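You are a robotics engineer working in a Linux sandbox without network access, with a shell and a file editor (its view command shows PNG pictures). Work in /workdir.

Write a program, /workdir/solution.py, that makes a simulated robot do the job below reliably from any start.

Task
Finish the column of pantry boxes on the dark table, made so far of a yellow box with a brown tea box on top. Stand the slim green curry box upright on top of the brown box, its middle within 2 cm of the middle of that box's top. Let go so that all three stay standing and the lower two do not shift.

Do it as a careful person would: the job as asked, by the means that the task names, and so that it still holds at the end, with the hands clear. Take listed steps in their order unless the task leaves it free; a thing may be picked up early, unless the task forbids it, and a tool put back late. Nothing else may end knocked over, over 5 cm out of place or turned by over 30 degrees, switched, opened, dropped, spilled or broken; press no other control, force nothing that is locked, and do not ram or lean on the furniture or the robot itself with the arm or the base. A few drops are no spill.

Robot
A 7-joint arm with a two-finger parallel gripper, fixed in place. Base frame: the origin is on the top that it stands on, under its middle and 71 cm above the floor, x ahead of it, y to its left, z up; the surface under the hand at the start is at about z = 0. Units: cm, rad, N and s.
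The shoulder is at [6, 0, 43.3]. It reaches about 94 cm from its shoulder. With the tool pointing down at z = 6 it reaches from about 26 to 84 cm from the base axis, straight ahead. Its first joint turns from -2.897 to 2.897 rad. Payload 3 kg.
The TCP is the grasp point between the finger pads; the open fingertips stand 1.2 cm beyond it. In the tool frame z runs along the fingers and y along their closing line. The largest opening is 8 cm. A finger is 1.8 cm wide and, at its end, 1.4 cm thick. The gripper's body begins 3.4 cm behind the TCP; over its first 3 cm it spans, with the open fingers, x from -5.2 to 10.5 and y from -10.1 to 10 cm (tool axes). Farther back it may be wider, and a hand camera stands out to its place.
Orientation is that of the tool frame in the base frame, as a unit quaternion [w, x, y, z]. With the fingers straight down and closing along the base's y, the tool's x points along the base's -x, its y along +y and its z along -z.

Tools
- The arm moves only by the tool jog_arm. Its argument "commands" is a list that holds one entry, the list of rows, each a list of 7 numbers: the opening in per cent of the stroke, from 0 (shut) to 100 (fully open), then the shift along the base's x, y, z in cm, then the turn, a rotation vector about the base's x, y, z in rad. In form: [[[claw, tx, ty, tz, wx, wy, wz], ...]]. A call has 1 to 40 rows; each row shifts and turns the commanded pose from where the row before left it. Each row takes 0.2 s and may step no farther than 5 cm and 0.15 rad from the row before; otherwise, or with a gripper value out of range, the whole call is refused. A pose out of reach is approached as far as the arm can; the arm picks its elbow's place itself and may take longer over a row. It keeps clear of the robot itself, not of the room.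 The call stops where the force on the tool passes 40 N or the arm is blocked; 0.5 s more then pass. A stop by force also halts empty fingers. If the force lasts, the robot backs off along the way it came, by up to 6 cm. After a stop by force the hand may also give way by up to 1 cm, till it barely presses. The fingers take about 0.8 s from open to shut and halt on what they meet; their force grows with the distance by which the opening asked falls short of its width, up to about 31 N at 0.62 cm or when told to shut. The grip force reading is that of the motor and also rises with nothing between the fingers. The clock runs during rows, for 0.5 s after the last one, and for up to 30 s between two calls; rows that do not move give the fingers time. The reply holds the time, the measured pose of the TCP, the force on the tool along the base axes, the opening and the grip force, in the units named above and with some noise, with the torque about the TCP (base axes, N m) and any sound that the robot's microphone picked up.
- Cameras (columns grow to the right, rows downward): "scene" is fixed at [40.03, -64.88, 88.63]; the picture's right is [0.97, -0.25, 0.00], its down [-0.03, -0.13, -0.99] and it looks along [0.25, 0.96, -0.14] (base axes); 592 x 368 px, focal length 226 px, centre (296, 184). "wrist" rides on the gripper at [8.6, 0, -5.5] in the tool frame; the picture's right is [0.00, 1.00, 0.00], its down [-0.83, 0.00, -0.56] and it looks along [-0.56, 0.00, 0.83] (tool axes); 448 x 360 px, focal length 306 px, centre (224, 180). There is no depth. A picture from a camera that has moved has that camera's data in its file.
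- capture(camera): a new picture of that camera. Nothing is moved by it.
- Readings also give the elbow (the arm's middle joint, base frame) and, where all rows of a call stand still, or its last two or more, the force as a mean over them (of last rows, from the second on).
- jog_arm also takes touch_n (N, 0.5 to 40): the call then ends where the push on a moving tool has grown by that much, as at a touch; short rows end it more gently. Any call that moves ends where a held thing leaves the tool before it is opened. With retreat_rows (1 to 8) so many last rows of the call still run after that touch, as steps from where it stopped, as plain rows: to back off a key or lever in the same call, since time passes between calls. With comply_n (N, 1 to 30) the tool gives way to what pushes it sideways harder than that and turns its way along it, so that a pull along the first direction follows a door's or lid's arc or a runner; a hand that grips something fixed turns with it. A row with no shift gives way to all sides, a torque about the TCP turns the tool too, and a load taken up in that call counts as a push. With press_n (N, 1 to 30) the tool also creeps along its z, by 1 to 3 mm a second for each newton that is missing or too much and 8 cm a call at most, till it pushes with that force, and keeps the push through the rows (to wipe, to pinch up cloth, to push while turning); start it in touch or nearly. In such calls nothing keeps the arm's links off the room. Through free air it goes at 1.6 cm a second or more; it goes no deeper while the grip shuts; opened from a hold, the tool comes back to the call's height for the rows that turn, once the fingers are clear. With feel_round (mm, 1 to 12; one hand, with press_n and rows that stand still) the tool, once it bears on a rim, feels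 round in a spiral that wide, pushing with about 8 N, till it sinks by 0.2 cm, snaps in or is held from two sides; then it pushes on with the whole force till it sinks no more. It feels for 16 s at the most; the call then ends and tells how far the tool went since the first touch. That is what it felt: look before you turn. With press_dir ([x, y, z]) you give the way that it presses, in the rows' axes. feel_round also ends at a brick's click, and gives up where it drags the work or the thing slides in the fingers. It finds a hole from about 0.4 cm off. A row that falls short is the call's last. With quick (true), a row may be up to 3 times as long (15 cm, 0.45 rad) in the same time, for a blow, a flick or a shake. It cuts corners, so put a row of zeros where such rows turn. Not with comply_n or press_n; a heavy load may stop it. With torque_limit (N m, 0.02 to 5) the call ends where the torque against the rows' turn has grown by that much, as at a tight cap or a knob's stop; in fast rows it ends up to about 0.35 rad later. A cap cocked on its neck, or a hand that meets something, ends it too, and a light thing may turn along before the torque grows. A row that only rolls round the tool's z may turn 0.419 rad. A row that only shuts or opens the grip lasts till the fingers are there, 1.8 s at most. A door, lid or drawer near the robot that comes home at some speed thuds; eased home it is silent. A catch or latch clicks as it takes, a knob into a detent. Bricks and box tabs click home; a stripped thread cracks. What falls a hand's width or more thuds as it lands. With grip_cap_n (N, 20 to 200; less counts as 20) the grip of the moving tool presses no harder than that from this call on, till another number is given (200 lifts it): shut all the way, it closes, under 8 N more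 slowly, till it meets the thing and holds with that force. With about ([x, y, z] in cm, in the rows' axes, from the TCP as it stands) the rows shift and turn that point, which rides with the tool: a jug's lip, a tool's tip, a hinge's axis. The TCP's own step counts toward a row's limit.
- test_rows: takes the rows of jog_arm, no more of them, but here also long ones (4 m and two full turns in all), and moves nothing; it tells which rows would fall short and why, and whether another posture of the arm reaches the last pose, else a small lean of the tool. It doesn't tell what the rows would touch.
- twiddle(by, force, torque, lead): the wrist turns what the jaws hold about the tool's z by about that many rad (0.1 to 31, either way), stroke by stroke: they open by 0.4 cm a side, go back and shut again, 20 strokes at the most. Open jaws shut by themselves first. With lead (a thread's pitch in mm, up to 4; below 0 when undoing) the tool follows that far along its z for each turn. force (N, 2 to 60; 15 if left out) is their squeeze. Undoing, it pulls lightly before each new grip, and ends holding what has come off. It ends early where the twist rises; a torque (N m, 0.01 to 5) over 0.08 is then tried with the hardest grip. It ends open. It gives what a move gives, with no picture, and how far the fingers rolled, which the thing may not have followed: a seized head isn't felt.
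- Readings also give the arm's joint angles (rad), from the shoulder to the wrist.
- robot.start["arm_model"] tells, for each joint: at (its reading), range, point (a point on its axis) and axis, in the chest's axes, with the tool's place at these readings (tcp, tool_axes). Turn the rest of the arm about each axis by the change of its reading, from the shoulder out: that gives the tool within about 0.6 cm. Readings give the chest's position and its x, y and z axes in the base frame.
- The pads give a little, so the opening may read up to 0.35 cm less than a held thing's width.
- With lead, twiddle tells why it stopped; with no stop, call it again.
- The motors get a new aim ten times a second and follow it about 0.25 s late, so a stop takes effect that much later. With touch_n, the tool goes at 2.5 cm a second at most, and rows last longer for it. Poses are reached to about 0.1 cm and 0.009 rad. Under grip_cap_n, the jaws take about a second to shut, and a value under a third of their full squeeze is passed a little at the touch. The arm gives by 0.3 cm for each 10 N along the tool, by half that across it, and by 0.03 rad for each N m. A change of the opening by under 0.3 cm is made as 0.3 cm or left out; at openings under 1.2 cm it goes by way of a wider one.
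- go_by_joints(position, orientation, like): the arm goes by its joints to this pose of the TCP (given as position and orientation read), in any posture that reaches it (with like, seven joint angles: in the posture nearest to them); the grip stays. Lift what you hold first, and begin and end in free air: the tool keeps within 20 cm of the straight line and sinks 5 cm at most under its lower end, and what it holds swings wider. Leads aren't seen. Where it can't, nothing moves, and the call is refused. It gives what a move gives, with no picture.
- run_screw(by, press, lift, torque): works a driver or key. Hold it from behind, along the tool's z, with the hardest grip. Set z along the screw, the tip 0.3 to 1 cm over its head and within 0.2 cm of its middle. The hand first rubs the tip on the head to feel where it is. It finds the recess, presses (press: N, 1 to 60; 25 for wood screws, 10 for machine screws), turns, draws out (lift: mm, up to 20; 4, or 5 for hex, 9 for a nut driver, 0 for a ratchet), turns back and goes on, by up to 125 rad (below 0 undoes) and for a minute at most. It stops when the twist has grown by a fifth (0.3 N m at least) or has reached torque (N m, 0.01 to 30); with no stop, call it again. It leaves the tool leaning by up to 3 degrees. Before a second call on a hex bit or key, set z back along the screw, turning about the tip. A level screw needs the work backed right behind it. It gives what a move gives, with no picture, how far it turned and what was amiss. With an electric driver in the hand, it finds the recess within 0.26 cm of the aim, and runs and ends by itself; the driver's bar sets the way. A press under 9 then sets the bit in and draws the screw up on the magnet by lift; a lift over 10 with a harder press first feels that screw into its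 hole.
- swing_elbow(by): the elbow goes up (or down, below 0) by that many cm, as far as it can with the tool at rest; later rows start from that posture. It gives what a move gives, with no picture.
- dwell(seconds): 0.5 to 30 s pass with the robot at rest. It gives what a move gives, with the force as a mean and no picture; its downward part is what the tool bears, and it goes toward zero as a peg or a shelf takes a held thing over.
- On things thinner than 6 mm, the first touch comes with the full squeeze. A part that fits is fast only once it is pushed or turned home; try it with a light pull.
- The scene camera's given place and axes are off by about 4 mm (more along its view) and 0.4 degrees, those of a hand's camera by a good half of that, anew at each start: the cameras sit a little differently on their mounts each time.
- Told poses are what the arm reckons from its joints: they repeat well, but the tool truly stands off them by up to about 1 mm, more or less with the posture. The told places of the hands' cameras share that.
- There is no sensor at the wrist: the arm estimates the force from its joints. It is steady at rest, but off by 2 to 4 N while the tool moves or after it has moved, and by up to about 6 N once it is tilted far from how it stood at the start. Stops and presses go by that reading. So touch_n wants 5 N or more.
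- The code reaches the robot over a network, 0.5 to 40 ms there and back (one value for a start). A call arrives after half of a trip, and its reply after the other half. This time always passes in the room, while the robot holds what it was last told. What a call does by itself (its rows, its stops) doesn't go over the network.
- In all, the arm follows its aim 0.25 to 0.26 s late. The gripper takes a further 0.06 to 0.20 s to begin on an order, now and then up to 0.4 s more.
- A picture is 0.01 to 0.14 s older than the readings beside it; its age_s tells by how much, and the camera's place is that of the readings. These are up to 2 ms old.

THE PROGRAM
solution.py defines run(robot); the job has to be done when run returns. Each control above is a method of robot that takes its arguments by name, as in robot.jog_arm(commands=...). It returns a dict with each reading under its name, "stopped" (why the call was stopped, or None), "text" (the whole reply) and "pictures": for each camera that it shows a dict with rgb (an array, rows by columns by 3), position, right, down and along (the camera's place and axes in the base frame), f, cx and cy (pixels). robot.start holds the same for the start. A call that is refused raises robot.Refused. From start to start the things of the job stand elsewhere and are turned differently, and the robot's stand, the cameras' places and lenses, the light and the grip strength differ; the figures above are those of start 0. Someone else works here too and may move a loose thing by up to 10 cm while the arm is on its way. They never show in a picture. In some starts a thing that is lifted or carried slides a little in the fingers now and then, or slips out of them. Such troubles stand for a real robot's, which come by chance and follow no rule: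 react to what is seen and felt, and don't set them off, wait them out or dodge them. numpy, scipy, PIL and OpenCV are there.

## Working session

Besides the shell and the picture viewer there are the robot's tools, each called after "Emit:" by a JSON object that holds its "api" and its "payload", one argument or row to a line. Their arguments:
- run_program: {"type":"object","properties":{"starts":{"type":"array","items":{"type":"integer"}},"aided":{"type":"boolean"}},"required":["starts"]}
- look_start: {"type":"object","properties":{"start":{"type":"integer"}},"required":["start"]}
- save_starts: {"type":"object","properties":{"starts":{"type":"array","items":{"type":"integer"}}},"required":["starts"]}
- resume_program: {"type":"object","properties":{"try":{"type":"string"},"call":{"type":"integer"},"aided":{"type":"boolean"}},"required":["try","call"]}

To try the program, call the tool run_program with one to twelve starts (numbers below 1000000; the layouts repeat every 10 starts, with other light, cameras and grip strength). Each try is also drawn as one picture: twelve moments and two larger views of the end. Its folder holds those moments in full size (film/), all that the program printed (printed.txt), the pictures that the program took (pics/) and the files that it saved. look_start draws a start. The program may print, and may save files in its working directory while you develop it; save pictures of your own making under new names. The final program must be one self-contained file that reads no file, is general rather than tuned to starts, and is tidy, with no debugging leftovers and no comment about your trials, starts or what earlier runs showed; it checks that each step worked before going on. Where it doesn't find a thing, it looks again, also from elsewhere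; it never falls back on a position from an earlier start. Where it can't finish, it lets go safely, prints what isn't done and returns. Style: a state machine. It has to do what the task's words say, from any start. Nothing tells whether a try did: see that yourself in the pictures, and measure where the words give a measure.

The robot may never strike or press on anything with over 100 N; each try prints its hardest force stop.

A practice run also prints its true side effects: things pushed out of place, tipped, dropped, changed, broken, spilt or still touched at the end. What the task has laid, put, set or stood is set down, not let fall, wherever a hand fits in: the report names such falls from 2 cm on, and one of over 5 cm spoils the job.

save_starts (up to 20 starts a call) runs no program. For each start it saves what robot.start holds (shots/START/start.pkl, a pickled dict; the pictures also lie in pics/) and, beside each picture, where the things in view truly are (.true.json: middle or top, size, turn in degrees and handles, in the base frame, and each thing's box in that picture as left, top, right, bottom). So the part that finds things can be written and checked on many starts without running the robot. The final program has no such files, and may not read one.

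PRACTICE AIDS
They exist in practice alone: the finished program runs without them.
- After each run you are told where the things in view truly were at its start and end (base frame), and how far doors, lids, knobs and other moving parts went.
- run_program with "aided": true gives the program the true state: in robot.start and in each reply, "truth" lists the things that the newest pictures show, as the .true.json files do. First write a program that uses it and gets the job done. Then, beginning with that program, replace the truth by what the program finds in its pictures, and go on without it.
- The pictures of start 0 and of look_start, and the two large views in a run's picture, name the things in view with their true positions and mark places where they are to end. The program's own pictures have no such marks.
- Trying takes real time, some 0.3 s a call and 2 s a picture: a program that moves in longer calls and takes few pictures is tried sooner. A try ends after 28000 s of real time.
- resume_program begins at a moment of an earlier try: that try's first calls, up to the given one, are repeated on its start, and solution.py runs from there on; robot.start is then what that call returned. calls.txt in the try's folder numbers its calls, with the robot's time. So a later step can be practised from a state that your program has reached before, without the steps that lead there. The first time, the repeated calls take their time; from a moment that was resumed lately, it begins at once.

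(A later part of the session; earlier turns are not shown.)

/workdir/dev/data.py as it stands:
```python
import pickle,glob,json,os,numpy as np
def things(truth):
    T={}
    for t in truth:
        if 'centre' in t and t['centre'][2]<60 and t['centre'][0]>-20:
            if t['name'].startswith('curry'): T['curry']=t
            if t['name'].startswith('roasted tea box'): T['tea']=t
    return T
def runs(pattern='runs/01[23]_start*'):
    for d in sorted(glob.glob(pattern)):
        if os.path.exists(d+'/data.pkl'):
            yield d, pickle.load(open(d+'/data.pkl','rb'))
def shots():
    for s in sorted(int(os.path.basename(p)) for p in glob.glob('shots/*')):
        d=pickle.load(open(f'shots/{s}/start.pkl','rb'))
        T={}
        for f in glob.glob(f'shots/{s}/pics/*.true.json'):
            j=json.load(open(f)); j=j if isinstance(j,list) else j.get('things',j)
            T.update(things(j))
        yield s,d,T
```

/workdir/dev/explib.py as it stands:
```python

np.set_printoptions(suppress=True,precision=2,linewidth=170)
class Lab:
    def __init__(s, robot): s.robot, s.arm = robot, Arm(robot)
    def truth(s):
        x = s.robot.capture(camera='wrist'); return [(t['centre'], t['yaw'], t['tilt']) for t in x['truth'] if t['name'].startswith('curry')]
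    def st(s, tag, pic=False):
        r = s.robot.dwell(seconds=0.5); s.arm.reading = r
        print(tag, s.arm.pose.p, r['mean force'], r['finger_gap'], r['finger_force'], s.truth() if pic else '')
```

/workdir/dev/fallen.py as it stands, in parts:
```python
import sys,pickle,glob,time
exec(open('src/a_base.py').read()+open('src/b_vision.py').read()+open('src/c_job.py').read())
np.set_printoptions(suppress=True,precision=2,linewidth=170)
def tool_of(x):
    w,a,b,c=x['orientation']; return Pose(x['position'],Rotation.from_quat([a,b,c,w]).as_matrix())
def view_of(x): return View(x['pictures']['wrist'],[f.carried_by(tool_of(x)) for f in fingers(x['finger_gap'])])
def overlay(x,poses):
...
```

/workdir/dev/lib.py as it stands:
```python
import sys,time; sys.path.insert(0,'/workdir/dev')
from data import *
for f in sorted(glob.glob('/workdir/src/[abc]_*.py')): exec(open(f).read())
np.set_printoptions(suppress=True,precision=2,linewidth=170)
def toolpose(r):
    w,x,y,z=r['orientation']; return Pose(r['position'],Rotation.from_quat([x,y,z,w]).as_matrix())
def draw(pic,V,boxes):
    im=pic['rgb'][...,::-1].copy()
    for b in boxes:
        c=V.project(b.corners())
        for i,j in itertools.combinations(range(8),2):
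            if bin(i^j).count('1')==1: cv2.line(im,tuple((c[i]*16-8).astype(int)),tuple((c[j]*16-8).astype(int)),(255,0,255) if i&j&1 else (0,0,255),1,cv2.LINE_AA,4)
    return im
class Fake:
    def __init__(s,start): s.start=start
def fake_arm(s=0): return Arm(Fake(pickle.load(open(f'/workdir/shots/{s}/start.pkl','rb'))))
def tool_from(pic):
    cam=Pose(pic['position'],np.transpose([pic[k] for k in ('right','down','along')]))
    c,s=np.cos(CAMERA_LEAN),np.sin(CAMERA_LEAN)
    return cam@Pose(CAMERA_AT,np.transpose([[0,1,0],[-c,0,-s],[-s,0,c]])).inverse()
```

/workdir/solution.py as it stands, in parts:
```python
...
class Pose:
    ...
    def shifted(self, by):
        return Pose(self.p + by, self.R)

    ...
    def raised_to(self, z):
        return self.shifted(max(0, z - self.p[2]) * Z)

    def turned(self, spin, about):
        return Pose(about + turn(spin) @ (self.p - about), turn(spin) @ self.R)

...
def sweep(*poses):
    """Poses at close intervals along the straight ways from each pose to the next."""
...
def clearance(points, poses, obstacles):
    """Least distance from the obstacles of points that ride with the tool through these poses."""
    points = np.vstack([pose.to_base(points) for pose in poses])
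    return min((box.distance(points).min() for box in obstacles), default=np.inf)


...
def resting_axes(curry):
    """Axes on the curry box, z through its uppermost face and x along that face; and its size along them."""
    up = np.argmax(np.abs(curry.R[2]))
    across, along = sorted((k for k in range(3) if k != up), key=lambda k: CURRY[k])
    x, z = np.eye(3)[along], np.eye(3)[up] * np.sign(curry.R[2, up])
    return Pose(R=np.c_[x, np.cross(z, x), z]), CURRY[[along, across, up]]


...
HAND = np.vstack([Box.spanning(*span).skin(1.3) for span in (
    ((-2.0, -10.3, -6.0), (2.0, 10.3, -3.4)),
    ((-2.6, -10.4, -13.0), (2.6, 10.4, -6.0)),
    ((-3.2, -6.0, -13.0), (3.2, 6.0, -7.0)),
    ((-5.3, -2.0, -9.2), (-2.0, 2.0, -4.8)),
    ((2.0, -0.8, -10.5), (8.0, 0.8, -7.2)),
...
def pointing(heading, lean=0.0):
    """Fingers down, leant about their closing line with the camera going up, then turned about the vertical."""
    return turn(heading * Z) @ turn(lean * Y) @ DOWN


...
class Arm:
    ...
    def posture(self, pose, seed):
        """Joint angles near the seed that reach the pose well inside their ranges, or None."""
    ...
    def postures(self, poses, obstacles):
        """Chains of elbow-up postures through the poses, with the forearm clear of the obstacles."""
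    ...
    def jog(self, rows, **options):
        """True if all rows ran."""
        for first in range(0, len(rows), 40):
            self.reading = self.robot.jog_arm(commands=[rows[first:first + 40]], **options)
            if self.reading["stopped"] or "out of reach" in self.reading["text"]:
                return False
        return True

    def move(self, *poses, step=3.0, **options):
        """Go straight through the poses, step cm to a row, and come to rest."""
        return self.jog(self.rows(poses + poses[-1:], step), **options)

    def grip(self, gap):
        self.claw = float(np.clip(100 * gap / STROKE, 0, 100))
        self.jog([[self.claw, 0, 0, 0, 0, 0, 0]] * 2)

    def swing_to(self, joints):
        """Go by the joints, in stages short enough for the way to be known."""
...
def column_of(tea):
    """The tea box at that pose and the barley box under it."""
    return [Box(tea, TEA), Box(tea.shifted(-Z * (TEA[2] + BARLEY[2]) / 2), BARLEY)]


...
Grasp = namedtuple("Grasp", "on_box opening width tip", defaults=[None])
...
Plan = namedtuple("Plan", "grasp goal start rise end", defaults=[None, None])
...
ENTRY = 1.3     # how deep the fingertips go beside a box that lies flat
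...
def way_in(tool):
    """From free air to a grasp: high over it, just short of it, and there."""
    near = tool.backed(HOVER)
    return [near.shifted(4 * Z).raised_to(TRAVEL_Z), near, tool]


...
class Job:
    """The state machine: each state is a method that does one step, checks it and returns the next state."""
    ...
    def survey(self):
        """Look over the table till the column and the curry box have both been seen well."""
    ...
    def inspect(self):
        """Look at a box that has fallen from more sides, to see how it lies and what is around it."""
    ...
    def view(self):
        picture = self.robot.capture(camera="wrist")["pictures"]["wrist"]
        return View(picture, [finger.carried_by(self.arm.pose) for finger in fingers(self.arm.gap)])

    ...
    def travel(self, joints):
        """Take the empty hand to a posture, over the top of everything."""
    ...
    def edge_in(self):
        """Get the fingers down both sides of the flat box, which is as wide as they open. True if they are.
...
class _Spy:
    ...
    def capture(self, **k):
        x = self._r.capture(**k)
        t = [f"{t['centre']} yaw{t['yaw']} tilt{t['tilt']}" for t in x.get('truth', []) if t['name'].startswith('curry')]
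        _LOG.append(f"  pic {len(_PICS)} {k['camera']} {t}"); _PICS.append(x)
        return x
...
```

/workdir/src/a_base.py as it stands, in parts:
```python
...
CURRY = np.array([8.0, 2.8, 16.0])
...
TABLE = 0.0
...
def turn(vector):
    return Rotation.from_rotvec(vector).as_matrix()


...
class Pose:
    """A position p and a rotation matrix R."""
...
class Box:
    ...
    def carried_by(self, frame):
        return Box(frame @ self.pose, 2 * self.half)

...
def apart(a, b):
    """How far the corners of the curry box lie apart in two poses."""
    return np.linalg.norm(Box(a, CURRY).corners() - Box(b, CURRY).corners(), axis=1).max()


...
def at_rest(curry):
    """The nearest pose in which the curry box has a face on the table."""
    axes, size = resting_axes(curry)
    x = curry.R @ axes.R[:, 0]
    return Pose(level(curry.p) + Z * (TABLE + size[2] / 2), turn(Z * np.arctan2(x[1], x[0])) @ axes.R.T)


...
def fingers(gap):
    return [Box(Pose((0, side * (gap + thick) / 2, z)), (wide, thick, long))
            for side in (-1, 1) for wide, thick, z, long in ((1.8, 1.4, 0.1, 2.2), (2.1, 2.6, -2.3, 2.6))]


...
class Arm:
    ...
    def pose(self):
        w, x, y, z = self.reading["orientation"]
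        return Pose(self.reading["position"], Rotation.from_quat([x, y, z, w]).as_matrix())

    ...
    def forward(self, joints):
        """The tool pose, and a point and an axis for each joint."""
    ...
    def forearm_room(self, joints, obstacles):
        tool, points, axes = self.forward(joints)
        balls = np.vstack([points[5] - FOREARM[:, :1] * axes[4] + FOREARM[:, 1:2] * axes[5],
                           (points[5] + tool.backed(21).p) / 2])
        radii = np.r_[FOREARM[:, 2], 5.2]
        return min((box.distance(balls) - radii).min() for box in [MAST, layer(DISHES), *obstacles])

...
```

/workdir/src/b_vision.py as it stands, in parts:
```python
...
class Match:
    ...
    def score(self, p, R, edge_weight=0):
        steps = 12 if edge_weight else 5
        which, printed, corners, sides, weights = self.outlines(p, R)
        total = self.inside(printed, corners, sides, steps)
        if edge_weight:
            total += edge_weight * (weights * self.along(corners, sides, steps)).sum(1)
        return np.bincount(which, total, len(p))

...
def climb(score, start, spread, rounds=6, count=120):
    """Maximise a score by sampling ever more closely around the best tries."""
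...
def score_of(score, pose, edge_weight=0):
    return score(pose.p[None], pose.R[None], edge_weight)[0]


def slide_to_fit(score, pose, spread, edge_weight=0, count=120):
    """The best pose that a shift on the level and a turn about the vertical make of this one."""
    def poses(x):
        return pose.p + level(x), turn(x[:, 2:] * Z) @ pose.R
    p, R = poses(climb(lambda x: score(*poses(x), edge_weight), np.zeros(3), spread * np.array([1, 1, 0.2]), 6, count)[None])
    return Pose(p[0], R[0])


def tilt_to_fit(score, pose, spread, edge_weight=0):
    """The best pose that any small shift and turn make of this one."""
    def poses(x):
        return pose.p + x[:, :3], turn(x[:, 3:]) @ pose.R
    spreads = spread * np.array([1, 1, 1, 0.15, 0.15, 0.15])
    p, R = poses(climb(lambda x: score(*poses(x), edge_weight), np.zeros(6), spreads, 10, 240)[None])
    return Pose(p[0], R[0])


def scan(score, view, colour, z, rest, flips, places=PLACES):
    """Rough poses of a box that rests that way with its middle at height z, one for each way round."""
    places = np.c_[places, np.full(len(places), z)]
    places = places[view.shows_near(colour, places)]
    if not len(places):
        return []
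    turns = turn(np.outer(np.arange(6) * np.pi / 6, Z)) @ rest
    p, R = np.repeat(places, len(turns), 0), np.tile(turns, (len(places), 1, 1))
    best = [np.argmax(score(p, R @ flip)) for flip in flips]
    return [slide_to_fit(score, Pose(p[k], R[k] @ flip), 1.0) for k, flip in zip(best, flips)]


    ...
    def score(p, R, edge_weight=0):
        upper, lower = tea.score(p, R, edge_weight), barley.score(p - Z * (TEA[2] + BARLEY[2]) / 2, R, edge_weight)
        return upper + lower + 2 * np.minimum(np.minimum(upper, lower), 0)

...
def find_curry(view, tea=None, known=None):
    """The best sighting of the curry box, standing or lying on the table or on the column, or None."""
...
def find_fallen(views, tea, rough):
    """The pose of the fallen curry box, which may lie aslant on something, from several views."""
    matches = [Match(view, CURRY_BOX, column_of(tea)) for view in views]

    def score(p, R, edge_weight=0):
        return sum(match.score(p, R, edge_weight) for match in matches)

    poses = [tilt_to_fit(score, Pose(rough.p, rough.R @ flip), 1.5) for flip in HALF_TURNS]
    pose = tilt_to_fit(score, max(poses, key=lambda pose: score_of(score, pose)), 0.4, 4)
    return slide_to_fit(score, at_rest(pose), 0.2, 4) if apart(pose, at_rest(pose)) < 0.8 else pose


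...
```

```bash
cd /workdir && python - <<'E'
s=open('dev/fallen.py').read()
s=s.replace("exec(open('src/a_base.py').read()+open('src/b_vision.py').read()+open('src/c_job.py').read())","sys.path.insert(0,'/workdir/dev')\nfrom lib import *")
s=s.replace("f.carried_by(tool_of(x)) for f in fingers(x['finger_gap'])","f.carried_by(tool_from(x['pictures']['wrist'])) for f in fingers(8)")
open('dev/fallen.py','w').write(s)
E
python dev/fallen.py runs/042* runs/045* runs/046*
```

```text
runs/042_start36 [0.14 0.42 0.26] [-0.02  1.    0.07] -0.38 3.7 [0.0, 2.8] 90 1.2
runs/045_start211 [0.01 0.01 1.17] [-0.07 -0.99  0.07] 0.92 5.42 [0.0, 4.1] 86 1.0
runs/046_start221 [0.09 0.   0.16] [ 0.07 -0.99  0.08] 0.54 5.18 [0.0, 5.4] 83 1.0
```

View /tmp/f.png

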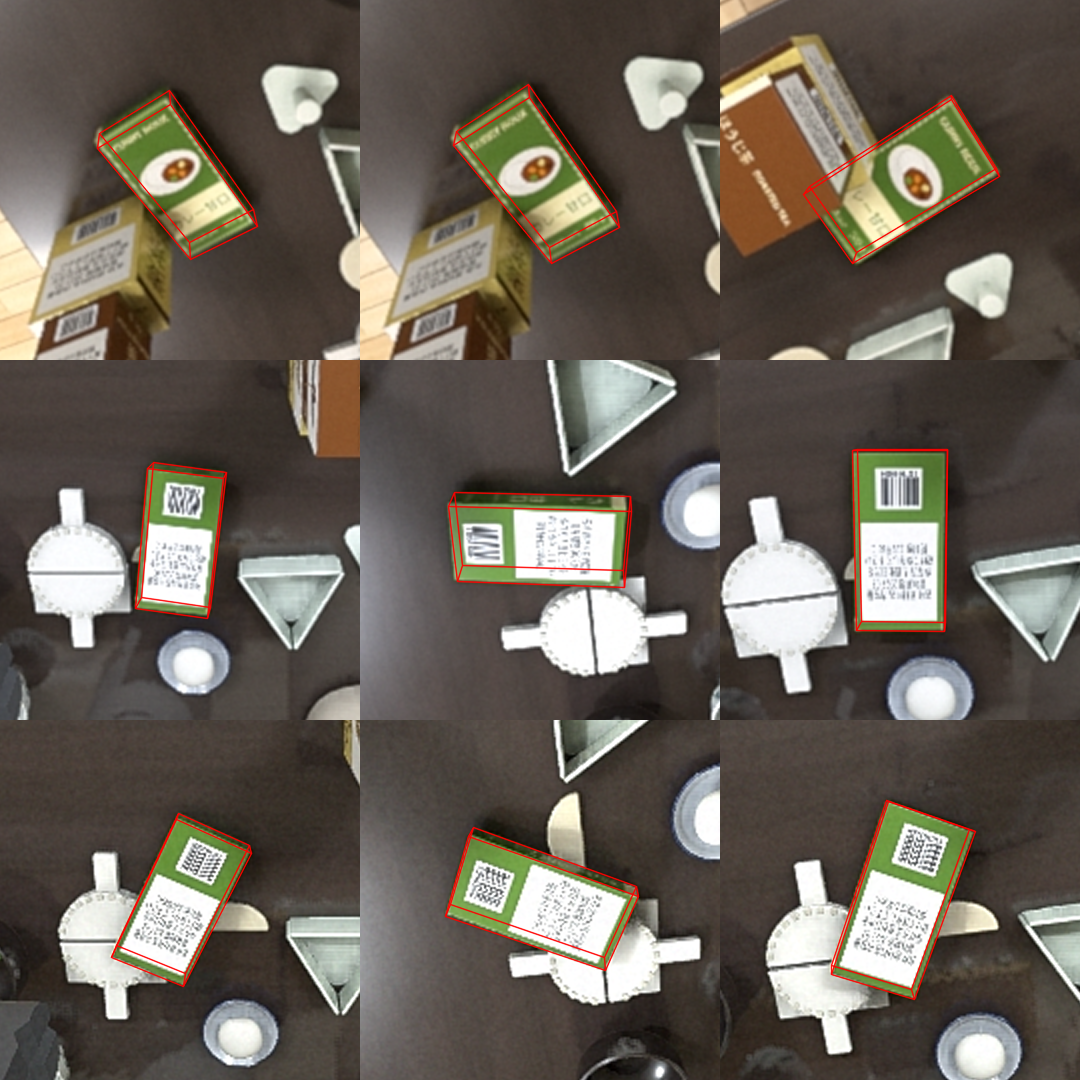

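```bash
cd /workdir && python - <<'E'
s=open('src/b_vision.py').read()
a=s.index('def tilt_to_fit'); b=s.index('def scan(')
s=s[:a]+'''def tilt_to_fit(score, pose, spread, edge_weight=0):
    """The best pose near this one in which the curry box touches the table, level or not."""
    def poses(x):
        R = turn(x[:, 2:]) @ pose.R
        return np.c_[pose.p[:2] + x[:, :2], TABLE + np.abs(R[:, 2]) @ CURRY / 2], R
    spreads = spread * np.array([1, 1, 0.15, 0.15, 0.15])
    p, R = poses(climb(lambda x: score(*poses(x), edge_weight), np.zeros(5), spreads, 10, 240)[None])
    return Pose(p[0], R[0])


'''+s[b:]
s=s.replace('''    return slide_to_fit(score, at_rest(pose), 0.2, 4) if apart(pose, at_rest(pose)) < 0.8 else pose
''','''    rest = slide_to_fit(score, at_rest(pose), 0.4, 4)
    print(score_of(score, pose, 4) / score_of(score, rest, 4), apart(pose, at_rest(pose)))
    return pose if score_of(score, pose, 4) > 1.03 * score_of(score, rest, 4) else rest
''')
open('src/b_vision.py','w').write(s)
E
python dev/fallen.py runs/04[2-6]*
```

```text
1.0282786535983859 0.8920268081517853
runs/042_start36 [0.15 0.55 0.  ] [0. 1. 0.] 0.0 2.8 [0.0, 2.8] 90 1.4
1.0050901592814057 0.19405056805853052
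runs/043_start220 [ 0.02 -0.23  0.  ] [-1.  0.  0.] 0.0 8.0 [0.0, 8.0] 90 1.3
1.0020721492995122 0.27756164058464805
runs/044_start221 [-0.02  0.07  0.  ] [1. 0. 0.] 0.0 8.0 [0.0, 8.0] 90 1.1
1.2306361180348138 3.3540750034366216
runs/045_start211 [0.   0.23 1.05] [ 0.13 -0.98  0.14] 0.0 6.1 [0.0, 4.1] 86 1.1
1.2121035823733575 2.8352643239501756
runs/046_start221 [0.05 0.05 0.1 ] [ 0.1  -0.99  0.13] 0.0 5.6 [0.0, 5.4] 83 1.1
```

```bash
cd /workdir && cat > dev/exp.py <<'E'

def run(robot):
    L = Lab(robot); arm = L.arm
    P = Pose((22,30,4), pointing(np.pi,0.0))
    q = arm.posture(P.raised_to(50), np.array([0.9,0.2,0,2.,0,1.,-1.9])); print(arm.swing_to(q), q); arm.grip(2)
    arm.move(P); L.st('free')
    arm.move(P.shifted(-5*Z), step=0.2, touch_n=8); L.st('touch',True)
    for d in (0.3,0.3,0.3,-0.3,-0.3,-0.3):
        arm.jog([[25,d,0,0,0,0,0]]*3,press_n=12); print(arm.pose.p,arm.reading['wrist_force'],arm.reading['stopped'])
    arm.move(arm.pose.shifted(20*Z)); L.st('up',True)
E
cat src/[ab]_*.py dev/explib.py dev/exp.py > solution.py
```

```text
(no output)
```

Emit:
{"api": "resume_program", "payload": {
  "try": "023_start218",
  "call": 25,
  "aided": true
}}

```text
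start 218: the program ran to its end; ended at 63 s after 18 calls; force stops 4, the hardest at 40 N; side effects: curry tipped; picture: runs/047_start218/film.png
truly, at the start (base frame, cm): curry roux box middle [21.8, 68.7, 8.0], turned 180.0 degrees; roasted tea box middle [30.0, 50.0, 21.0], turned 180.0 degrees
truly, at the end (base frame, cm): roasted tea box middle [30.0, 50.0, 21.0], turned 180.0 degrees; barley tea box middle [30.0, 50.0, 7.5], turned 180.0 degrees; measuring jug middle [0.0, 31.8, 6.0], turned 90.0 degrees; rice ball plunger middle [6.7, 43.1, 2.5], turned 90.0 degrees; rice ball mould middle [1.8, 53.0, 2.0], turned 90.0 degrees; white dinner plate middle [53.1, 7.5, 1.3], turned 180.0 degrees
True [ 1.04 -0.7   0.04  2.54  0.02  1.31 -2.08]
free [21.96 29.96  4.09] [0.52, 0.98, 0.76] 1.98 0.1 
touch [21.95 30.04  1.25] [2.48, 0.57, 0.47] 1.98 0.1 [([29.9, 66.5, 1.4], -180.0, 90)]
[22.03 29.93  1.25] [0.7, 1.2, 0.6] stopped in row 3: the force on the tool passed its limit at 40 N (the readings are from after the stop); the commanded pose is now the measured one
[22.66 29.98  1.25] [0.2, -0.1, 0.2] stopped in row 3: the force on the tool passed its limit at 40 N (the readings are from after the stop); the commanded pose is now the measured one
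[23.28 30.04  1.26] [-0.9, 0.6, 0.9] stopped in row 3: the force on the tool passed its limit at 40 N (the readings are from after the stop); the commanded pose is now the measured one
[22.64 30.13  1.23] [4.0, -0.4, 12.1] None
[22.   30.15  1.24] [0.7, -0.1, 1.0] stopped in row 3: the force on the tool passed its limit at 40 N (the readings are from after the stop); the commanded pose is now the measured one
[21.44 30.14  1.24] [8.0, -1.8, 13.8] None
up [21.12 30.11 20.84] [-0.44, 0.38, -0.72] 1.98 0.1 [([29.9, 66.5, 1.4], -180.0, 90)]
```

```bash
cd /workdir && cat > dev/exp.py <<'E'

def run(robot):
    L = Lab(robot); arm = L.arm
    col = column_of(Pose((30,50,21)))
    for h in (-np.pi/4, 3*np.pi/4):
        P = Pose((25.9+1.1,74.5-1.1,1.8), pointing(h,0.0))
        ch = next(arm.postures(way_in(P),col),None)
        if ch: break
    print(ch); arm.swing_to(ch[0]); arm.grip(8)
    arm.move(*way_in(P),step=1.5); L.st('free',True)
    for g in (6,5.5,5,4.5,4,3.5,3,0):
        arm.grip(g); L.st(g,True)
    arm.move(arm.pose.shifted(3*Z),step=.5); L.st('up',True)
E
cat src/[abc]_*.py dev/explib.py dev/exp.py > solution.py
```

```text
(no output)
```

Emit:
{"api": "resume_program", "payload": {
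  "try": "023_start218",
  "call": 25,
  "aided": true
}}

```text
start 218: the program crashed; ended at 37 s after 0 calls; force stops 0; side effects: curry tipped; picture: runs/048_start218/film.png
truly, at the start (base frame, cm): curry roux box middle [21.8, 68.7, 8.0], turned 180.0 degrees; roasted tea box middle [30.0, 50.0, 21.0], turned 180.0 degrees
truly, at the end (base frame, cm): curry roux box middle [29.9, 66.5, 1.4], turned -180.0 degrees; roasted tea box middle [30.0, 50.0, 21.0], turned 180.0 degrees
None
Traceback (most recent call last):
  File "solution.py", line 1186, in run
    print(ch); arm.swing_to(ch[0]); arm.grip(8)
                            ~~^^^
TypeError: 'NoneType' object is not subscriptable
```

```bash
cd /workdir && sed -i 's/for h in (-np.pi\/4, 3\*np.pi\/4)/for h in np.radians([-126,54])/; s/(25.9+1.1,74.5-1.1,1.8)/(18+1.6*.588,37.4+1.6*.809,2.0)/' dev/exp.py && cat src/[abc]_*.py dev/explib.py dev/exp.py > solution.py
```

```text
(no output)
```

Emit:
{"api": "resume_program", "payload": {
  "try": "030_start36",
  "call": 51,
  "aided": true
}}

```text
start 36: the program ran to its end; ended at 115 s after 34 calls; force stops 0; side effects: curry tipped; picture: runs/049_start36/film.png
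truly, at the start (base frame, cm): curry roux box middle [18.8, 60.9, 8.0], turned 180.0 degrees; roasted tea box middle [30.0, 50.0, 21.0], turned 180.0 degrees
truly, at the end (base frame, cm): curry roux box middle [21.5, 48.1, 1.4], turned -166.0 degrees; roasted tea box middle [31.2, 51.1, 21.0], turned 178.0 degrees; rice ball plunger middle [6.7, 43.1, 2.5], turned 90.0 degrees; barley tea box middle [31.2, 51.1, 7.5], turned 179.0 degrees; cooked rice portion middle [-7.0, 64.0, 2.5], turned 90.0 degrees; soy sauce dish middle [-7.0, 64.0, 0.9], turned 90.0 degrees; dumpling press middle [6.8, 77.0, 0.9], turned 90.0 degrees; rice cooker middle [-24.0, 40.0, 8.3], turned 90.0 degrees
truly, parts that move: dumpling press leaf turns from 0 (shut) to 180 (open) degrees: -0 at the start, -0 to -0 on the way, -0 at the end
[array([ 1.22, -0.32,  0.03,  2.62,  0.01,  0.85, -2.85]), array([ 1.24,  0.53,  0.  ,  2.59, -0.05,  0.02, -2.8 ]), array([ 1.24,  0.72, -0.01,  2.51, -0.05, -0.08, -2.79])]
free [18.94 38.73  2.01] [-1.95, 1.08, 0.98] 8.0 0.1 [([20.7, 45.9, 1.4], -171.0, 90)]
6 [18.94 38.73  2.01] [-1.96, 1.09, 0.98] 6.01 0.1 [([20.7, 45.9, 1.4], -171.0, 90)]
5.5 [18.94 38.73  2.  ] [-1.95, 1.1, 1.0] 5.5 0.1 [([20.7, 45.9, 1.4], -171.0, 90)]
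5 [18.93 38.72  1.99] [-2.24, 0.68, 1.0] 5.02 0.7 [([20.7, 45.9, 1.4], -171.0, 90)]
4.5 [18.93 38.7   1.99] [-2.07, 1.16, 0.87] 4.56 0.0 [([20.9, 46.2, 1.4], -170.0, 90)]
4 [18.92 38.68  2.  ] [-2.48, 0.97, 1.23] 3.99 0.1 [([20.9, 46.3, 1.4], -170.0, 90)]
3.5 [18.92 38.67  1.99] [-1.47, 1.96, 0.7] 3.53 0.0 [([21.1, 46.6, 1.4], -169.0, 90)]
3 [18.92 38.64  2.02] [-1.67, 1.71, 0.57] 3.0 0.0 [([21.2, 46.9, 1.4], -168.0, 90)]
0 [18.94 38.69  2.08] [-1.91, 0.62, 1.4] 0.0 18.9 [([21.5, 48.1, 1.4], -166.0, 90)]
up [18.94 38.72  5.02] [-0.67, 0.85, 1.52] 0.0 18.9 [([21.5, 48.1, 1.4], -166.0, 90)]
```

```bash
cd /workdir && sed -i '/print(score_of(score, pose, 4)/d; s/> 1.03 \* score_of/> 1.08 * score_of/' src/b_vision.py && cat > dev/exp.py <<'E'

def run(robot):
    L = Lab(robot); job = Job(robot); arm = L.arm = job.arm
    job.survey(); job.inspect(); print(job.curry.p, job.curry.R, job.tea.p)
    curry = job.curry
    axes,(length,width,height) = resting_axes(curry)
    s = np.sign(axes.R[2,0])
    best=None
    for heading in (0,np.pi):
      for lean in (0.26,-0.26):
        R = turn(Z*heading)@pointing(0,lean)
        corner = np.array([-0.9*np.sign(lean),0,1.2])
        on_box = axes@Pose(np.array((s*7.0,0,height/2-ENTRY))-R@corner,R)
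        if on_box.R[2,2]>0: continue
        tool = curry@on_box
        side = np.sign(tool.R[0,1])
        g = Grasp(on_box,8.0,8.0,corner+side*4*Y)
        ch = next(arm.postures(way_in(tool),column_of(job.tea)),None)
        print(heading,lean,tool.p,tool.R[:,2],ch and ch[-1], clearance(HAND,sweep(*way_in(tool)),column_of(job.tea)))
        if ch and not best: best=Plan(g,None,ch[0])
    job.plan=best; g=best.grasp
    job.travel(best.start); arm.grip(8)
    for stage in range(2):
        arm.move(way_in(job.curry@g.on_box)[stage],step=2.0)
        job.curry=find_curry(job.view(),job.tea,job.curry).pose; print(job.curry.p)
    print(job.edge_in()); L.st('in',True)
E
cat src/[abc]_*.py dev/explib.py dev/exp.py > solution.py
```

```text
(no output)
```

Emit:
{"api": "resume_program", "payload": {
  "try": "030_start36",
  "call": 51,
  "aided": true
}}

```text
start 36: the program ran to its end; ended at 130 s after 34 calls; force stops 1, the hardest at 40 N; side effects: curry tipped; curry is still touched; picture: runs/050_start36/film.png
truly, at the start (base frame, cm): curry roux box middle [18.8, 60.9, 8.0], turned 180.0 degrees; roasted tea box middle [30.0, 50.0, 21.0], turned 180.0 degrees
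truly, at the end (base frame, cm): curry roux box middle [20.4, 46.0, 1.6], turned -172.0 degrees; roasted tea box middle [31.7, 49.6, 21.0], turned -162.0 degrees; barley tea box middle [30.2, 49.9, 7.5], turned -177.0 degrees; rice ball plunger middle [6.7, 43.1, 2.5], turned 90.0 degrees; rice ball mould middle [1.8, 53.0, 2.0], turned 90.0 degrees; folded dumpling skin middle [7.5, 65.0, 0.4], turned 90.0 degrees; cooked rice portion middle [-7.0, 64.0, 2.5], turned 90.0 degrees; soy sauce dish middle [-7.0, 64.0, 0.9], turned 90.0 degrees; dumpling press middle [6.8, 77.0, 0.9], turned 90.0 degrees; dumpling press leaf middle [1.4, 77.0, 1.1], turned to -0.0 degrees (shut 0.0, open 180.0); rice cooker middle [-24.0, 40.0, 8.3], turned 90.0 degrees
truly, parts that move: rice cooker start key slides from 0 (shut) to 2 (open) mm: -0 at the start, -0 to -0 on the way, -0 at the end; rice cooker cancel key slides from 0 (shut) to 2 (open) mm: -0 at the start, -0 to -0 on the way, -0 at the end; dumpling press leaf turns from 0 (shut) to 180 (open) degrees: -0 at the start, -0 to -0 on the way, -0 at the end
[20.87 46.42  1.4 ] [[ 0.99  0.    0.15]
 [ 0.15  0.   -0.99]
 [ 0.    1.    0.  ]] [30.17 49.98 21.  ]
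0 0.26 [21.83 40.06  2.89] [-0.04  0.25 -0.97] None 2.3720041720019673
3.141592653589793 -0.26 [21.83 40.06  2.89] [-0.04  0.25 -0.97] [ 0.61  0.9   0.61  2.46  0.74 -0.43 -1.47] 2.9604820009593578
[20.66 46.69  1.4 ]
[20.91 46.05  1.4 ]
False
in [21.32 39.54  3.75] [-0.09, 1.8, 1.07] 8.0 0.7 [([20.4, 46.0, 1.6], -172.0, 89)]
```

```bash
cd /workdir && ls runs/050_start36/film; tail -12 runs/050_start36/calls.txt; python - <<'E'
import sys; sys.path.insert(0,'dev')
from lib import *
a=fake_arm(6)
q=np.array([0.61,0.9,0.61,2.46,0.74,-0.43,-1.47]); t,p,ax=a.forward(q); print(t.p,p,ax)
col=column_of(Pose((30.2,50,21)))
print(a.forearm_room(q,col))
E
```

```text
00_78s.png
01_78s.png
02_84s.png
03_84s.png
04_92s.png
05_98s.png
06_103s.png
07_109s.png
08_116s.png
09_116s.png
10_127s.png
11_130s.png
74 109.4 s jog_arm
75 110.3 s jog_arm
76 110.3 s capture
77 114.1 s jog_arm
78 114.1 s capture
79 116.0 s jog_arm
80 119.8 s jog_arm
81 121.9 s jog_arm
82 126.6 s jog_arm
83 128.5 s jog_arm
84 129.5 s dwell
85 129.5 s capture
[21.62 40.19  2.92] [[ 5.99  0.   43.31]
 [ 5.99  0.   43.31]
 [26.28 14.19 62.95]
 [27.02 20.47 57.65]
 [13.95 32.71 22.7 ]
 [13.95 32.71 22.7 ]
 [22.04 37.62 12.57]] [[ 0.    0.    1.  ]
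 [-0.57  0.82  0.  ]
 [ 0.64  0.45  0.62]
 [-0.76  0.47  0.45]
 [-0.44  0.13 -0.89]
 [-0.24  0.93  0.26]
 [-0.04  0.26 -0.97]]
9.747160127780814
```

View /workdir/runs/050_start36/film.png

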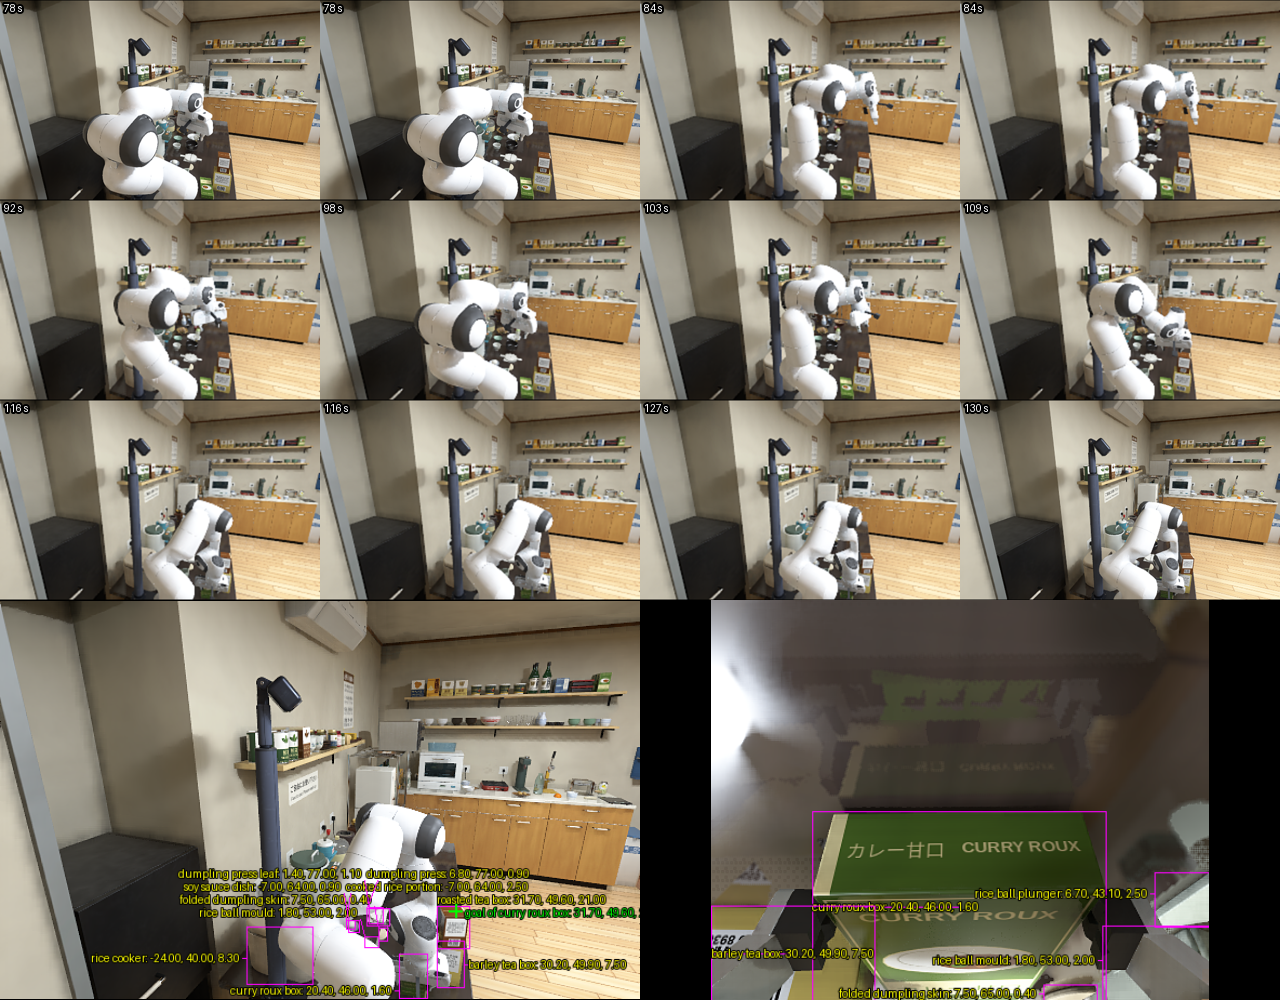

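```bash
cd /workdir && ls runs/050_start36/pics | tail -24; python - <<'E'
import cv2,glob,numpy as np
f=sorted(glob.glob('runs/050_start36/film/*.png'))[6:]
ims=[cv2.imread(x) for x in f]; print(ims[0].shape)
h,w=ims[0].shape[:2]
ims=[cv2.resize(i[int(.4*h):,int(.35*w):int(.85*w)],(420,330),interpolation=cv2.INTER_CUBIC) for i in ims]
cv2.imwrite('/tmp/f.png',np.vstack([np.hstack(ims[:3]),np.hstack(ims[3:])]))
E
```

```text
064_wrist.json
064_wrist.png
065_scene.json
065_scene.png
070_wrist.json
070_wrist.png
073_wrist.json
073_wrist.png
078_wrist.json
078_wrist.png
079_wrist.json
079_wrist.png
083_wrist.json
083_wrist.png
088_wrist.json
088_wrist.png
094_wrist.json
094_wrist.png
096_wrist.json
096_wrist.png
105_wrist.json
105_wrist.png
(400, 640, 3)
```

View /tmp/f.png

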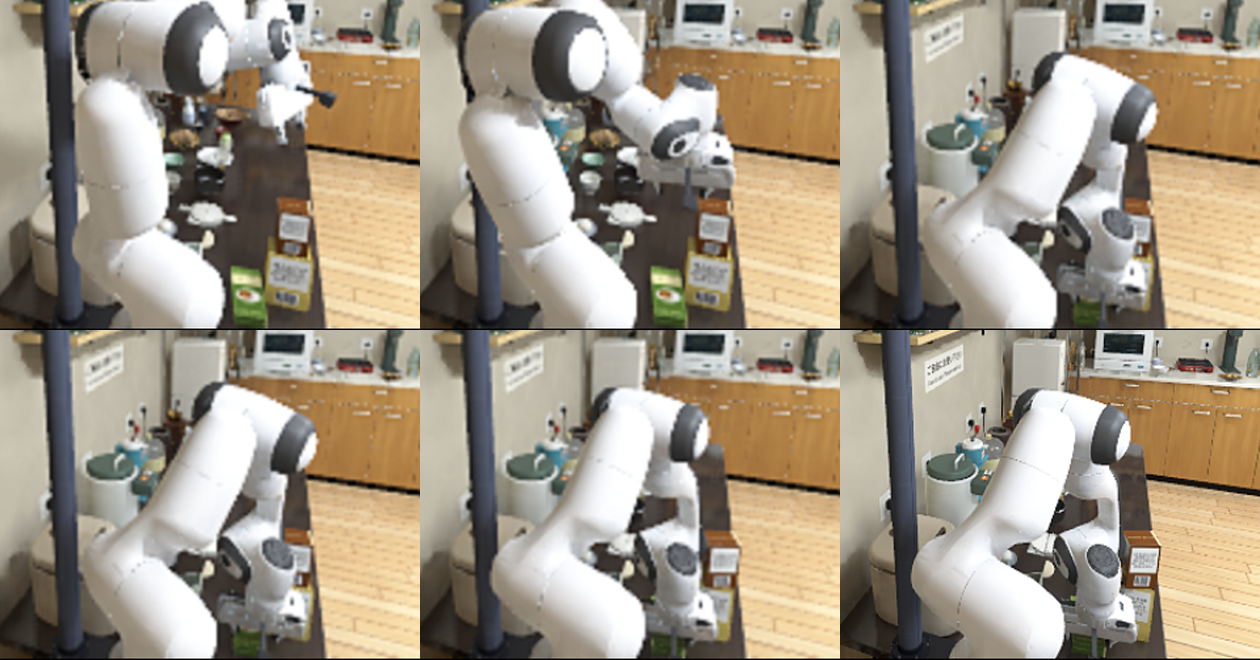

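```bash
cd /workdir && cat > dev/exp.py <<'E'

def run(robot):
    L = Lab(robot); arm = L.arm
    col = column_of(Pose((30.2,50,21)))
    print(arm.joints, arm.forearm_room(arm.joints,col), arm.pose.p); L.st('x',True)
    print([t for t in robot.capture(camera='scene')['truth'] if 'tea' in t['name']])
    t,p,ax=arm.forward(arm.joints); print(p,ax)
E
cat src/[abc]_*.py dev/explib.py dev/exp.py > solution.py
```

```text
(no output)
```

Emit:
{"api": "resume_program", "payload": {
  "try": "050_start36",
  "call": 78,
  "aided": true
}}

```text
start 36: the program ran to its end; ended at 115 s after 3 calls; force stops 0; side effects: curry tipped; picture: runs/051_start36/film.png
truly, at the start (base frame, cm): curry roux box middle [18.8, 60.9, 8.0], turned 180.0 degrees; roasted tea box middle [30.0, 50.0, 21.0], turned 180.0 degrees
truly, at the end (base frame, cm): curry roux box middle [20.7, 45.9, 1.4], turned -171.0 degrees; roasted tea box middle [30.2, 50.0, 21.0], turned -177.0 degrees; barley tea box middle [30.2, 49.9, 7.5], turned -177.0 degrees; rice ball plunger middle [6.7, 43.1, 2.5], turned 90.0 degrees; rice ball mould middle [1.8, 53.0, 2.0], turned 90.0 degrees; folded dumpling skin middle [7.5, 65.0, 0.4], turned 90.0 degrees; cooked rice portion middle [-7.0, 64.0, 2.5], turned 90.0 degrees; soy sauce dish middle [-7.0, 64.0, 0.9], turned 90.0 degrees; dumpling press middle [6.8, 77.0, 0.9], turned 90.0 degrees; dumpling press leaf middle [1.4, 77.0, 1.1], turned to -0.0 degrees (shut 0.0, open 180.0)
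truly, parts that move: dumpling press leaf turns from 0 (shut) to 180 (open) degrees: -0 at the start, -0 to -0 on the way, -0 at the end
[ 1.12  0.58  0.18  2.34  2.02  0.02 -2.48] 1.3068082134313057 [21.95 38.93  8.21]
x [21.94 38.94  8.2 ] [0.62, 2.91, 2.1] 8.0 0.0 [([20.7, 45.9, 1.4], -171.0, 90)]
[{'name': 'roasted tea box', 'centre': [30.2, 50.0, 21.0], 'size': [7.5, 6.0, 12.0], 'yaw': -177.0, 'tilt': 0, 'foot_top_z': [15.0, 27.0]}, {'name': 'barley tea box', 'centre': [30.2, 49.9, 7.5], 'size': [11.0, 6.0, 15.0], 'yaw': -177.0, 'tilt': 0, 'foot_top_z': [0.0, 15.0]}]
[[ 5.99 -0.02 43.29]
 [ 5.99 -0.02 43.29]
 [13.42 15.57 69.76]
 [14.99 22.35 65.33]
 [16.39 39.35 29.94]
 [16.39 39.35 29.94]
 [22.3  36.3  17.79]] [[ 0.    0.    1.  ]
 [-0.9   0.43  0.  ]
 [ 0.24  0.49  0.84]
 [-0.95  0.29  0.1 ]
 [-0.03  0.24 -0.97]
 [ 0.69  0.71  0.16]
 [-0.04  0.26 -0.97]]
```

Emit:
{"api": "resume_program", "payload": {
  "try": "050_start36",
  "call": 81,
  "aided": true
}}

```text
start 36: the program ran to its end; ended at 123 s after 3 calls; force stops 0; side effects: curry tipped; curry is still touched; picture: runs/052_start36/film.png
truly, at the start (base frame, cm): curry roux box middle [18.8, 60.9, 8.0], turned 180.0 degrees; roasted tea box middle [30.0, 50.0, 21.0], turned 180.0 degrees
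truly, at the end (base frame, cm): curry roux box middle [20.6, 45.9, 1.4], turned -171.0 degrees; roasted tea box middle [31.7, 49.6, 21.0], turned -162.0 degrees; barley tea box middle [30.2, 49.9, 7.5], turned -177.0 degrees; rice ball plunger middle [6.7, 43.1, 2.5], turned 90.0 degrees; rice ball mould middle [1.8, 53.0, 2.0], turned 90.0 degrees; folded dumpling skin middle [7.5, 65.0, 0.4], turned 90.0 degrees; soy sauce dish middle [-7.0, 64.0, 0.9], turned 90.0 degrees; dumpling press middle [6.8, 77.0, 0.9], turned 90.0 degrees; dumpling press leaf middle [1.4, 77.0, 1.1], turned to -0.0 degrees (shut 0.0, open 180.0)
truly, parts that move: dumpling press leaf turns from 0 (shut) to 180 (open) degrees: -0 at the start, -0 to -0 on the way, -0 at the end
[ 1.03  0.71  0.25  2.27  1.91  0.03 -2.41] -1.2697475315094948 [21.64 39.7   4.18]
x [21.64 39.69  4.17] [-0.44, 2.79, -0.19] 8.0 0.2 [([20.6, 45.9, 1.4], -171.0, 90)]
[{'name': 'roasted tea box', 'centre': [31.7, 49.6, 21.0], 'size': [7.5, 6.0, 12.0], 'yaw': -162.0, 'tilt': 0, 'foot_top_z': [15.0, 27.0]}, {'name': 'barley tea box', 'centre': [30.2, 49.9, 7.5], 'size': [11.0, 6.0, 15.0], 'yaw': -177.0, 'tilt': 0, 'foot_top_z': [0.0, 15.0]}]
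[[ 5.99 -0.02 43.29]
 [ 5.99 -0.02 43.29]
 [16.58 17.65 67.25]
 [17.92 23.91 62.05]
 [17.44 40.04 26.24]
 [17.44 40.04 26.24]
 [22.83 37.23 13.78]] [[ 0.    0.    1.  ]
 [-0.86  0.51  0.  ]
 [ 0.34  0.56  0.76]
 [-0.93  0.33  0.16]
 [-0.09  0.22 -0.97]
 [ 0.65  0.75  0.11]
 [-0.11  0.24 -0.96]]
```

```bash
cd /workdir && cat > dev/exp.py <<'E'

def run(robot):
    L = Lab(robot); arm = L.arm
    L.st('0',True)
    for k in range(5):
        arm.jog([[100,0,0,-0.2,0,0,0]]); L.st(k)
    arm.grip(0); L.st('shut',True)
    arm.move(arm.pose.shifted(1.5*Z),step=.5); L.st('up',True)
    arm.move(arm.pose.shifted((-2,-4,0)),step=.5); L.st('away',True)
    arm.grip(8); L.st('open',True)
    for k in range(6):
        arm.move(arm.pose.shifted(2.5*Z),step=.5); L.st(k,True)
    print(arm.joints)
E
cat src/[abc]_*.py dev/explib.py dev/exp.py > solution.py
```

```text
(no output)
```

Emit:
{"api": "resume_program", "payload": {
  "try": "050_start36",
  "call": 83,
  "aided": true
}}

```text
start 36: the program ran to its end; ended at 165 s after 42 calls; force stops 1, the hardest at 40 N; side effects: curry is still touched; picture: runs/053_start36/film.png
truly, at the start (base frame, cm): curry roux box middle [18.8, 60.9, 8.0], turned 180.0 degrees; roasted tea box middle [30.0, 50.0, 21.0], turned 180.0 degrees
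truly, at the end (base frame, cm): curry roux box middle [19.1, 35.2, 10.7], turned -171.0 degrees; roasted tea box middle [31.7, 49.6, 21.0], turned -162.0 degrees; barley tea box middle [30.2, 49.9, 7.5], turned -177.0 degrees; rice ball plunger middle [6.7, 43.1, 2.5], turned 90.0 degrees; rice ball mould middle [1.8, 53.0, 2.0], turned 90.0 degrees; cooked rice portion middle [-7.0, 64.0, 2.5], turned 90.0 degrees; soy sauce dish middle [-7.0, 64.0, 0.9], turned 90.0 degrees; rice cooker middle [-24.0, 40.0, 8.3], turned 90.0 degrees
truly, parts that move: dumpling press leaf turns from 0 (shut) to 180 (open) degrees: -0 at the start, -0 to -0 on the way, -0 at the end
0 [21.3  39.54  3.76] [-0.09, 1.8, 1.07] 8.0 0.3 [([20.4, 46.0, 1.6], -172.0, 89)]
0 [21.24 39.51  3.58] [1.11, 1.52, 2.22] 8.0 0.0 
1 [21.25 39.53  3.44] [-0.37, 1.59, 2.87] 8.0 0.1 
2 [21.24 39.54  3.39] [-1.06, 0.96, 7.55] 8.0 0.3 
3 [21.25 39.56  3.34] [-1.42, 0.67, 11.92] 8.0 0.1 
4 [21.25 39.57  3.23] [-1.6, 0.35, 13.66] 8.0 0.4 
shut [21.26 39.58  3.19] [-1.67, 0.56, 12.59] 7.98 23.8 [([20.4, 46.0, 1.4], -172.0, 90)]
up [21.19 39.53  4.3 ] [0.25, 2.78, -0.39] 7.98 23.2 [([20.3, 46.0, 2.5], -172.0, 90)]
away [19.25 35.56  4.32] [-0.4, 2.99, -0.13] 7.98 23.2 [([18.3, 42.0, 2.6], -172.0, 90)]
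open [19.24 35.56  4.3 ] [0.08, 3.15, 0.96] 8.0 0.2 [([18.3, 41.9, 2.0], -171.0, 86)]
0 [19.29 35.59  6.78] [0.29, 2.0, 1.29] 8.0 0.0 [([18.4, 41.6, 3.3], -171.0, 76)]
1 [19.31 35.59  9.29] [-1.86, 2.17, 0.75] 8.0 0.7 [([18.4, 41.0, 4.6], -171.0, 66)]
2 [19.27 35.61 11.82] [0.53, 2.53, -0.61] 8.0 0.0 [([18.5, 40.2, 5.9], -171.0, 54)]
3 [19.32 35.56 14.34] [-0.28, 1.26, -0.09] 8.0 0.1 [([18.7, 38.7, 7.2], -171.0, 38)]
4 [19.25 35.54 16.77] [0.63, 1.78, 0.16] 8.0 0.2 [([19.1, 35.5, 8.2], -171.0, 12)]
5 [19.25 35.6  19.27] [0.93, 2.22, -1.04] 8.0 0.0 [([19.1, 35.2, 10.7], -171.0, 10)]
[ 0.95  0.09  0.42  2.79  1.16  0.08 -1.51]
```

```bash
cd /workdir && tail -2 runs/053_start36/calls.txt; cat > dev/exp.py <<'E'

def run(robot):
    L = Lab(robot); arm = L.arm
    P = arm.pose
    arm.move(P.shifted(-2.4*Z),step=.5); L.st('low',True)
    arm.move(P.shifted(-2.7*Z),step=.2); L.st('low',True)
    d = np.array([-0.15,0.99,0])
    for k in range(1,6):
        arm.move(P.shifted(-(2.7+0.03*k)*Z+0.5*k*d),step=.3); L.st(k,True)
E
cat src/[abc]_*.py dev/explib.py dev/exp.py > solution.py
```

```text
124 165.3 s dwell
125 165.4 s capture
```

Emit:
{"api": "resume_program", "payload": {
  "try": "053_start36",
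  "call": 125,
  "aided": true
}}

```text
start 36: the program ran to its end; ended at 181 s after 21 calls; force stops 1, the hardest at 40 N; side effects: curry is still touched; picture: runs/054_start36/film.png
truly, at the start (base frame, cm): curry roux box middle [18.8, 60.9, 8.0], turned 180.0 degrees; roasted tea box middle [30.0, 50.0, 21.0], turned 180.0 degrees
truly, at the end (base frame, cm): curry roux box middle [19.0, 36.9, 8.1], turned -171.0 degrees; roasted tea box middle [31.7, 49.6, 21.0], turned -162.0 degrees; barley tea box middle [30.2, 49.9, 7.5], turned -177.0 degrees; rice ball plunger middle [6.7, 43.1, 2.5], turned 90.0 degrees; rice ball mould middle [1.8, 53.0, 2.0], turned 90.0 degrees; cooked rice portion middle [-7.0, 64.0, 2.5], turned 90.0 degrees; soy sauce dish middle [-7.0, 64.0, 0.9], turned 90.0 degrees; rice cooker middle [-24.0, 40.0, 8.3], turned 90.0 degrees; dumpling press middle [6.8, 77.0, 0.9], turned 90.0 degrees
truly, parts that move: dumpling press leaf turns from 0 (shut) to 180 (open) degrees: -0 at the start, -0 to -0 on the way, -0 at the end
low [19.28 35.61 16.87] [-0.82, 1.75, -0.12] 8.0 0.0 [([19.2, 35.2, 8.2], -171.0, 9)]
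low [19.23 35.51 16.75] [-1.65, 1.71, 7.09] 8.0 0.4 [([19.2, 35.1, 8.2], -171.0, 9)]
1 [19.17 36.02 16.54] [-1.64, 1.77, 8.44] 8.0 0.7 [([19.2, 35.4, 8.2], -171.0, 7)]
2 [19.14 36.58 16.48] [-0.44, 1.24, 4.82] 8.0 0.1 [([19.2, 35.7, 8.2], -171.0, 5)]
3 [19.01 37.05 16.41] [0.52, 1.28, 4.75] 8.0 0.1 [([19.1, 35.9, 8.1], -171.0, 3)]
4 [19.02 37.61 16.35] [-0.79, 2.22, 1.44] 8.0 0.1 [([19.1, 36.2, 8.1], -171.0, 1)]
5 [18.86 38.01 16.44] [-0.66, 2.67, -0.74] 8.0 0.0 [([19.0, 36.9, 8.1], -171.0, 3)]
```

```bash
cd /workdir && cat > dev/exp.py <<'E'

def run(robot):
    L = Lab(robot); arm = L.arm
    P = arm.pose; L.st('s',True)
    c = np.array([19.1,37.25,15.5])
    k=0
    for j in range(7):
        ps=[]
        for _ in range(6):
            k+=1; ps.append(P.turned(0.14*(-1)**k*P.R[:,1],c).shifted(0.04*k*Z))
        arm.move(*ps,P.shifted(0.04*k*Z),step=3.5); L.st(k,True)
E
cat src/[abc]_*.py dev/explib.py dev/exp.py > solution.py
```

```text
(no output)
```

Emit:
{"api": "resume_program", "payload": {
  "try": "054_start36",
  "call": 143,
  "aided": true
}}

```text
start 36: the program ran to its end; ended at 213 s after 23 calls; force stops 0; side effects: none; picture: runs/055_start36/film.png
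truly, at the start (base frame, cm): curry roux box middle [18.8, 60.9, 8.0], turned 180.0 degrees; roasted tea box middle [30.0, 50.0, 21.0], turned 180.0 degrees
truly, at the end (base frame, cm): curry roux box middle [18.9, 37.4, 8.0], turned -171.0 degrees; roasted tea box middle [31.7, 49.6, 21.0], turned -162.0 degrees; barley tea box middle [30.2, 49.9, 7.5], turned -177.0 degrees; rice ball plunger middle [6.7, 43.1, 2.5], turned 90.0 degrees; rice ball mould middle [1.8, 53.0, 2.0], turned 90.0 degrees; cooked rice portion middle [-7.0, 64.0, 2.5], turned 90.0 degrees; soy sauce dish middle [-7.0, 64.0, 0.9], turned 90.0 degrees; rice cooker middle [-24.0, 40.0, 8.3], turned 90.0 degrees; dumpling press middle [6.8, 77.0, 0.9], turned 90.0 degrees
s [19.03 37.62 16.35] [-0.73, 2.22, 1.29] 8.0 0.2 [([19.1, 36.2, 8.1], -171.0, 1)]
6 [19.03 37.6  16.64] [-0.32, 2.06, 0.23] 8.0 0.1 [([18.9, 37.3, 8.2], -171.0, 10)]
12 [18.99 37.69 16.82] [0.34, 2.06, 0.7] 8.0 0.1 [([19.2, 36.8, 8.6], -171.0, 5)]
18 [19.05 37.56 17.05] [0.85, 1.97, -0.97] 8.0 0.1 [([19.1, 37.1, 8.7], -171.0, 9)]
24 [19.03 37.68 17.3 ] [0.29, 2.06, -0.46] 8.0 0.0 [([19.0, 37.4, 8.9], -172.0, 10)]
30 [19.01 37.63 17.57] [-1.79, 3.41, 1.98] 8.0 0.0 [([18.9, 37.4, 8.0], -171.0, 0)]
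36 [19.09 37.6  17.82] [0.78, 2.03, 1.08] 8.0 0.0 [([18.9, 37.4, 8.0], -171.0, 0)]
42 [18.97 37.66 18.02] [1.3, 3.24, 0.7] 8.0 0.0 [([18.9, 37.4, 8.0], -171.0, 0)]
```

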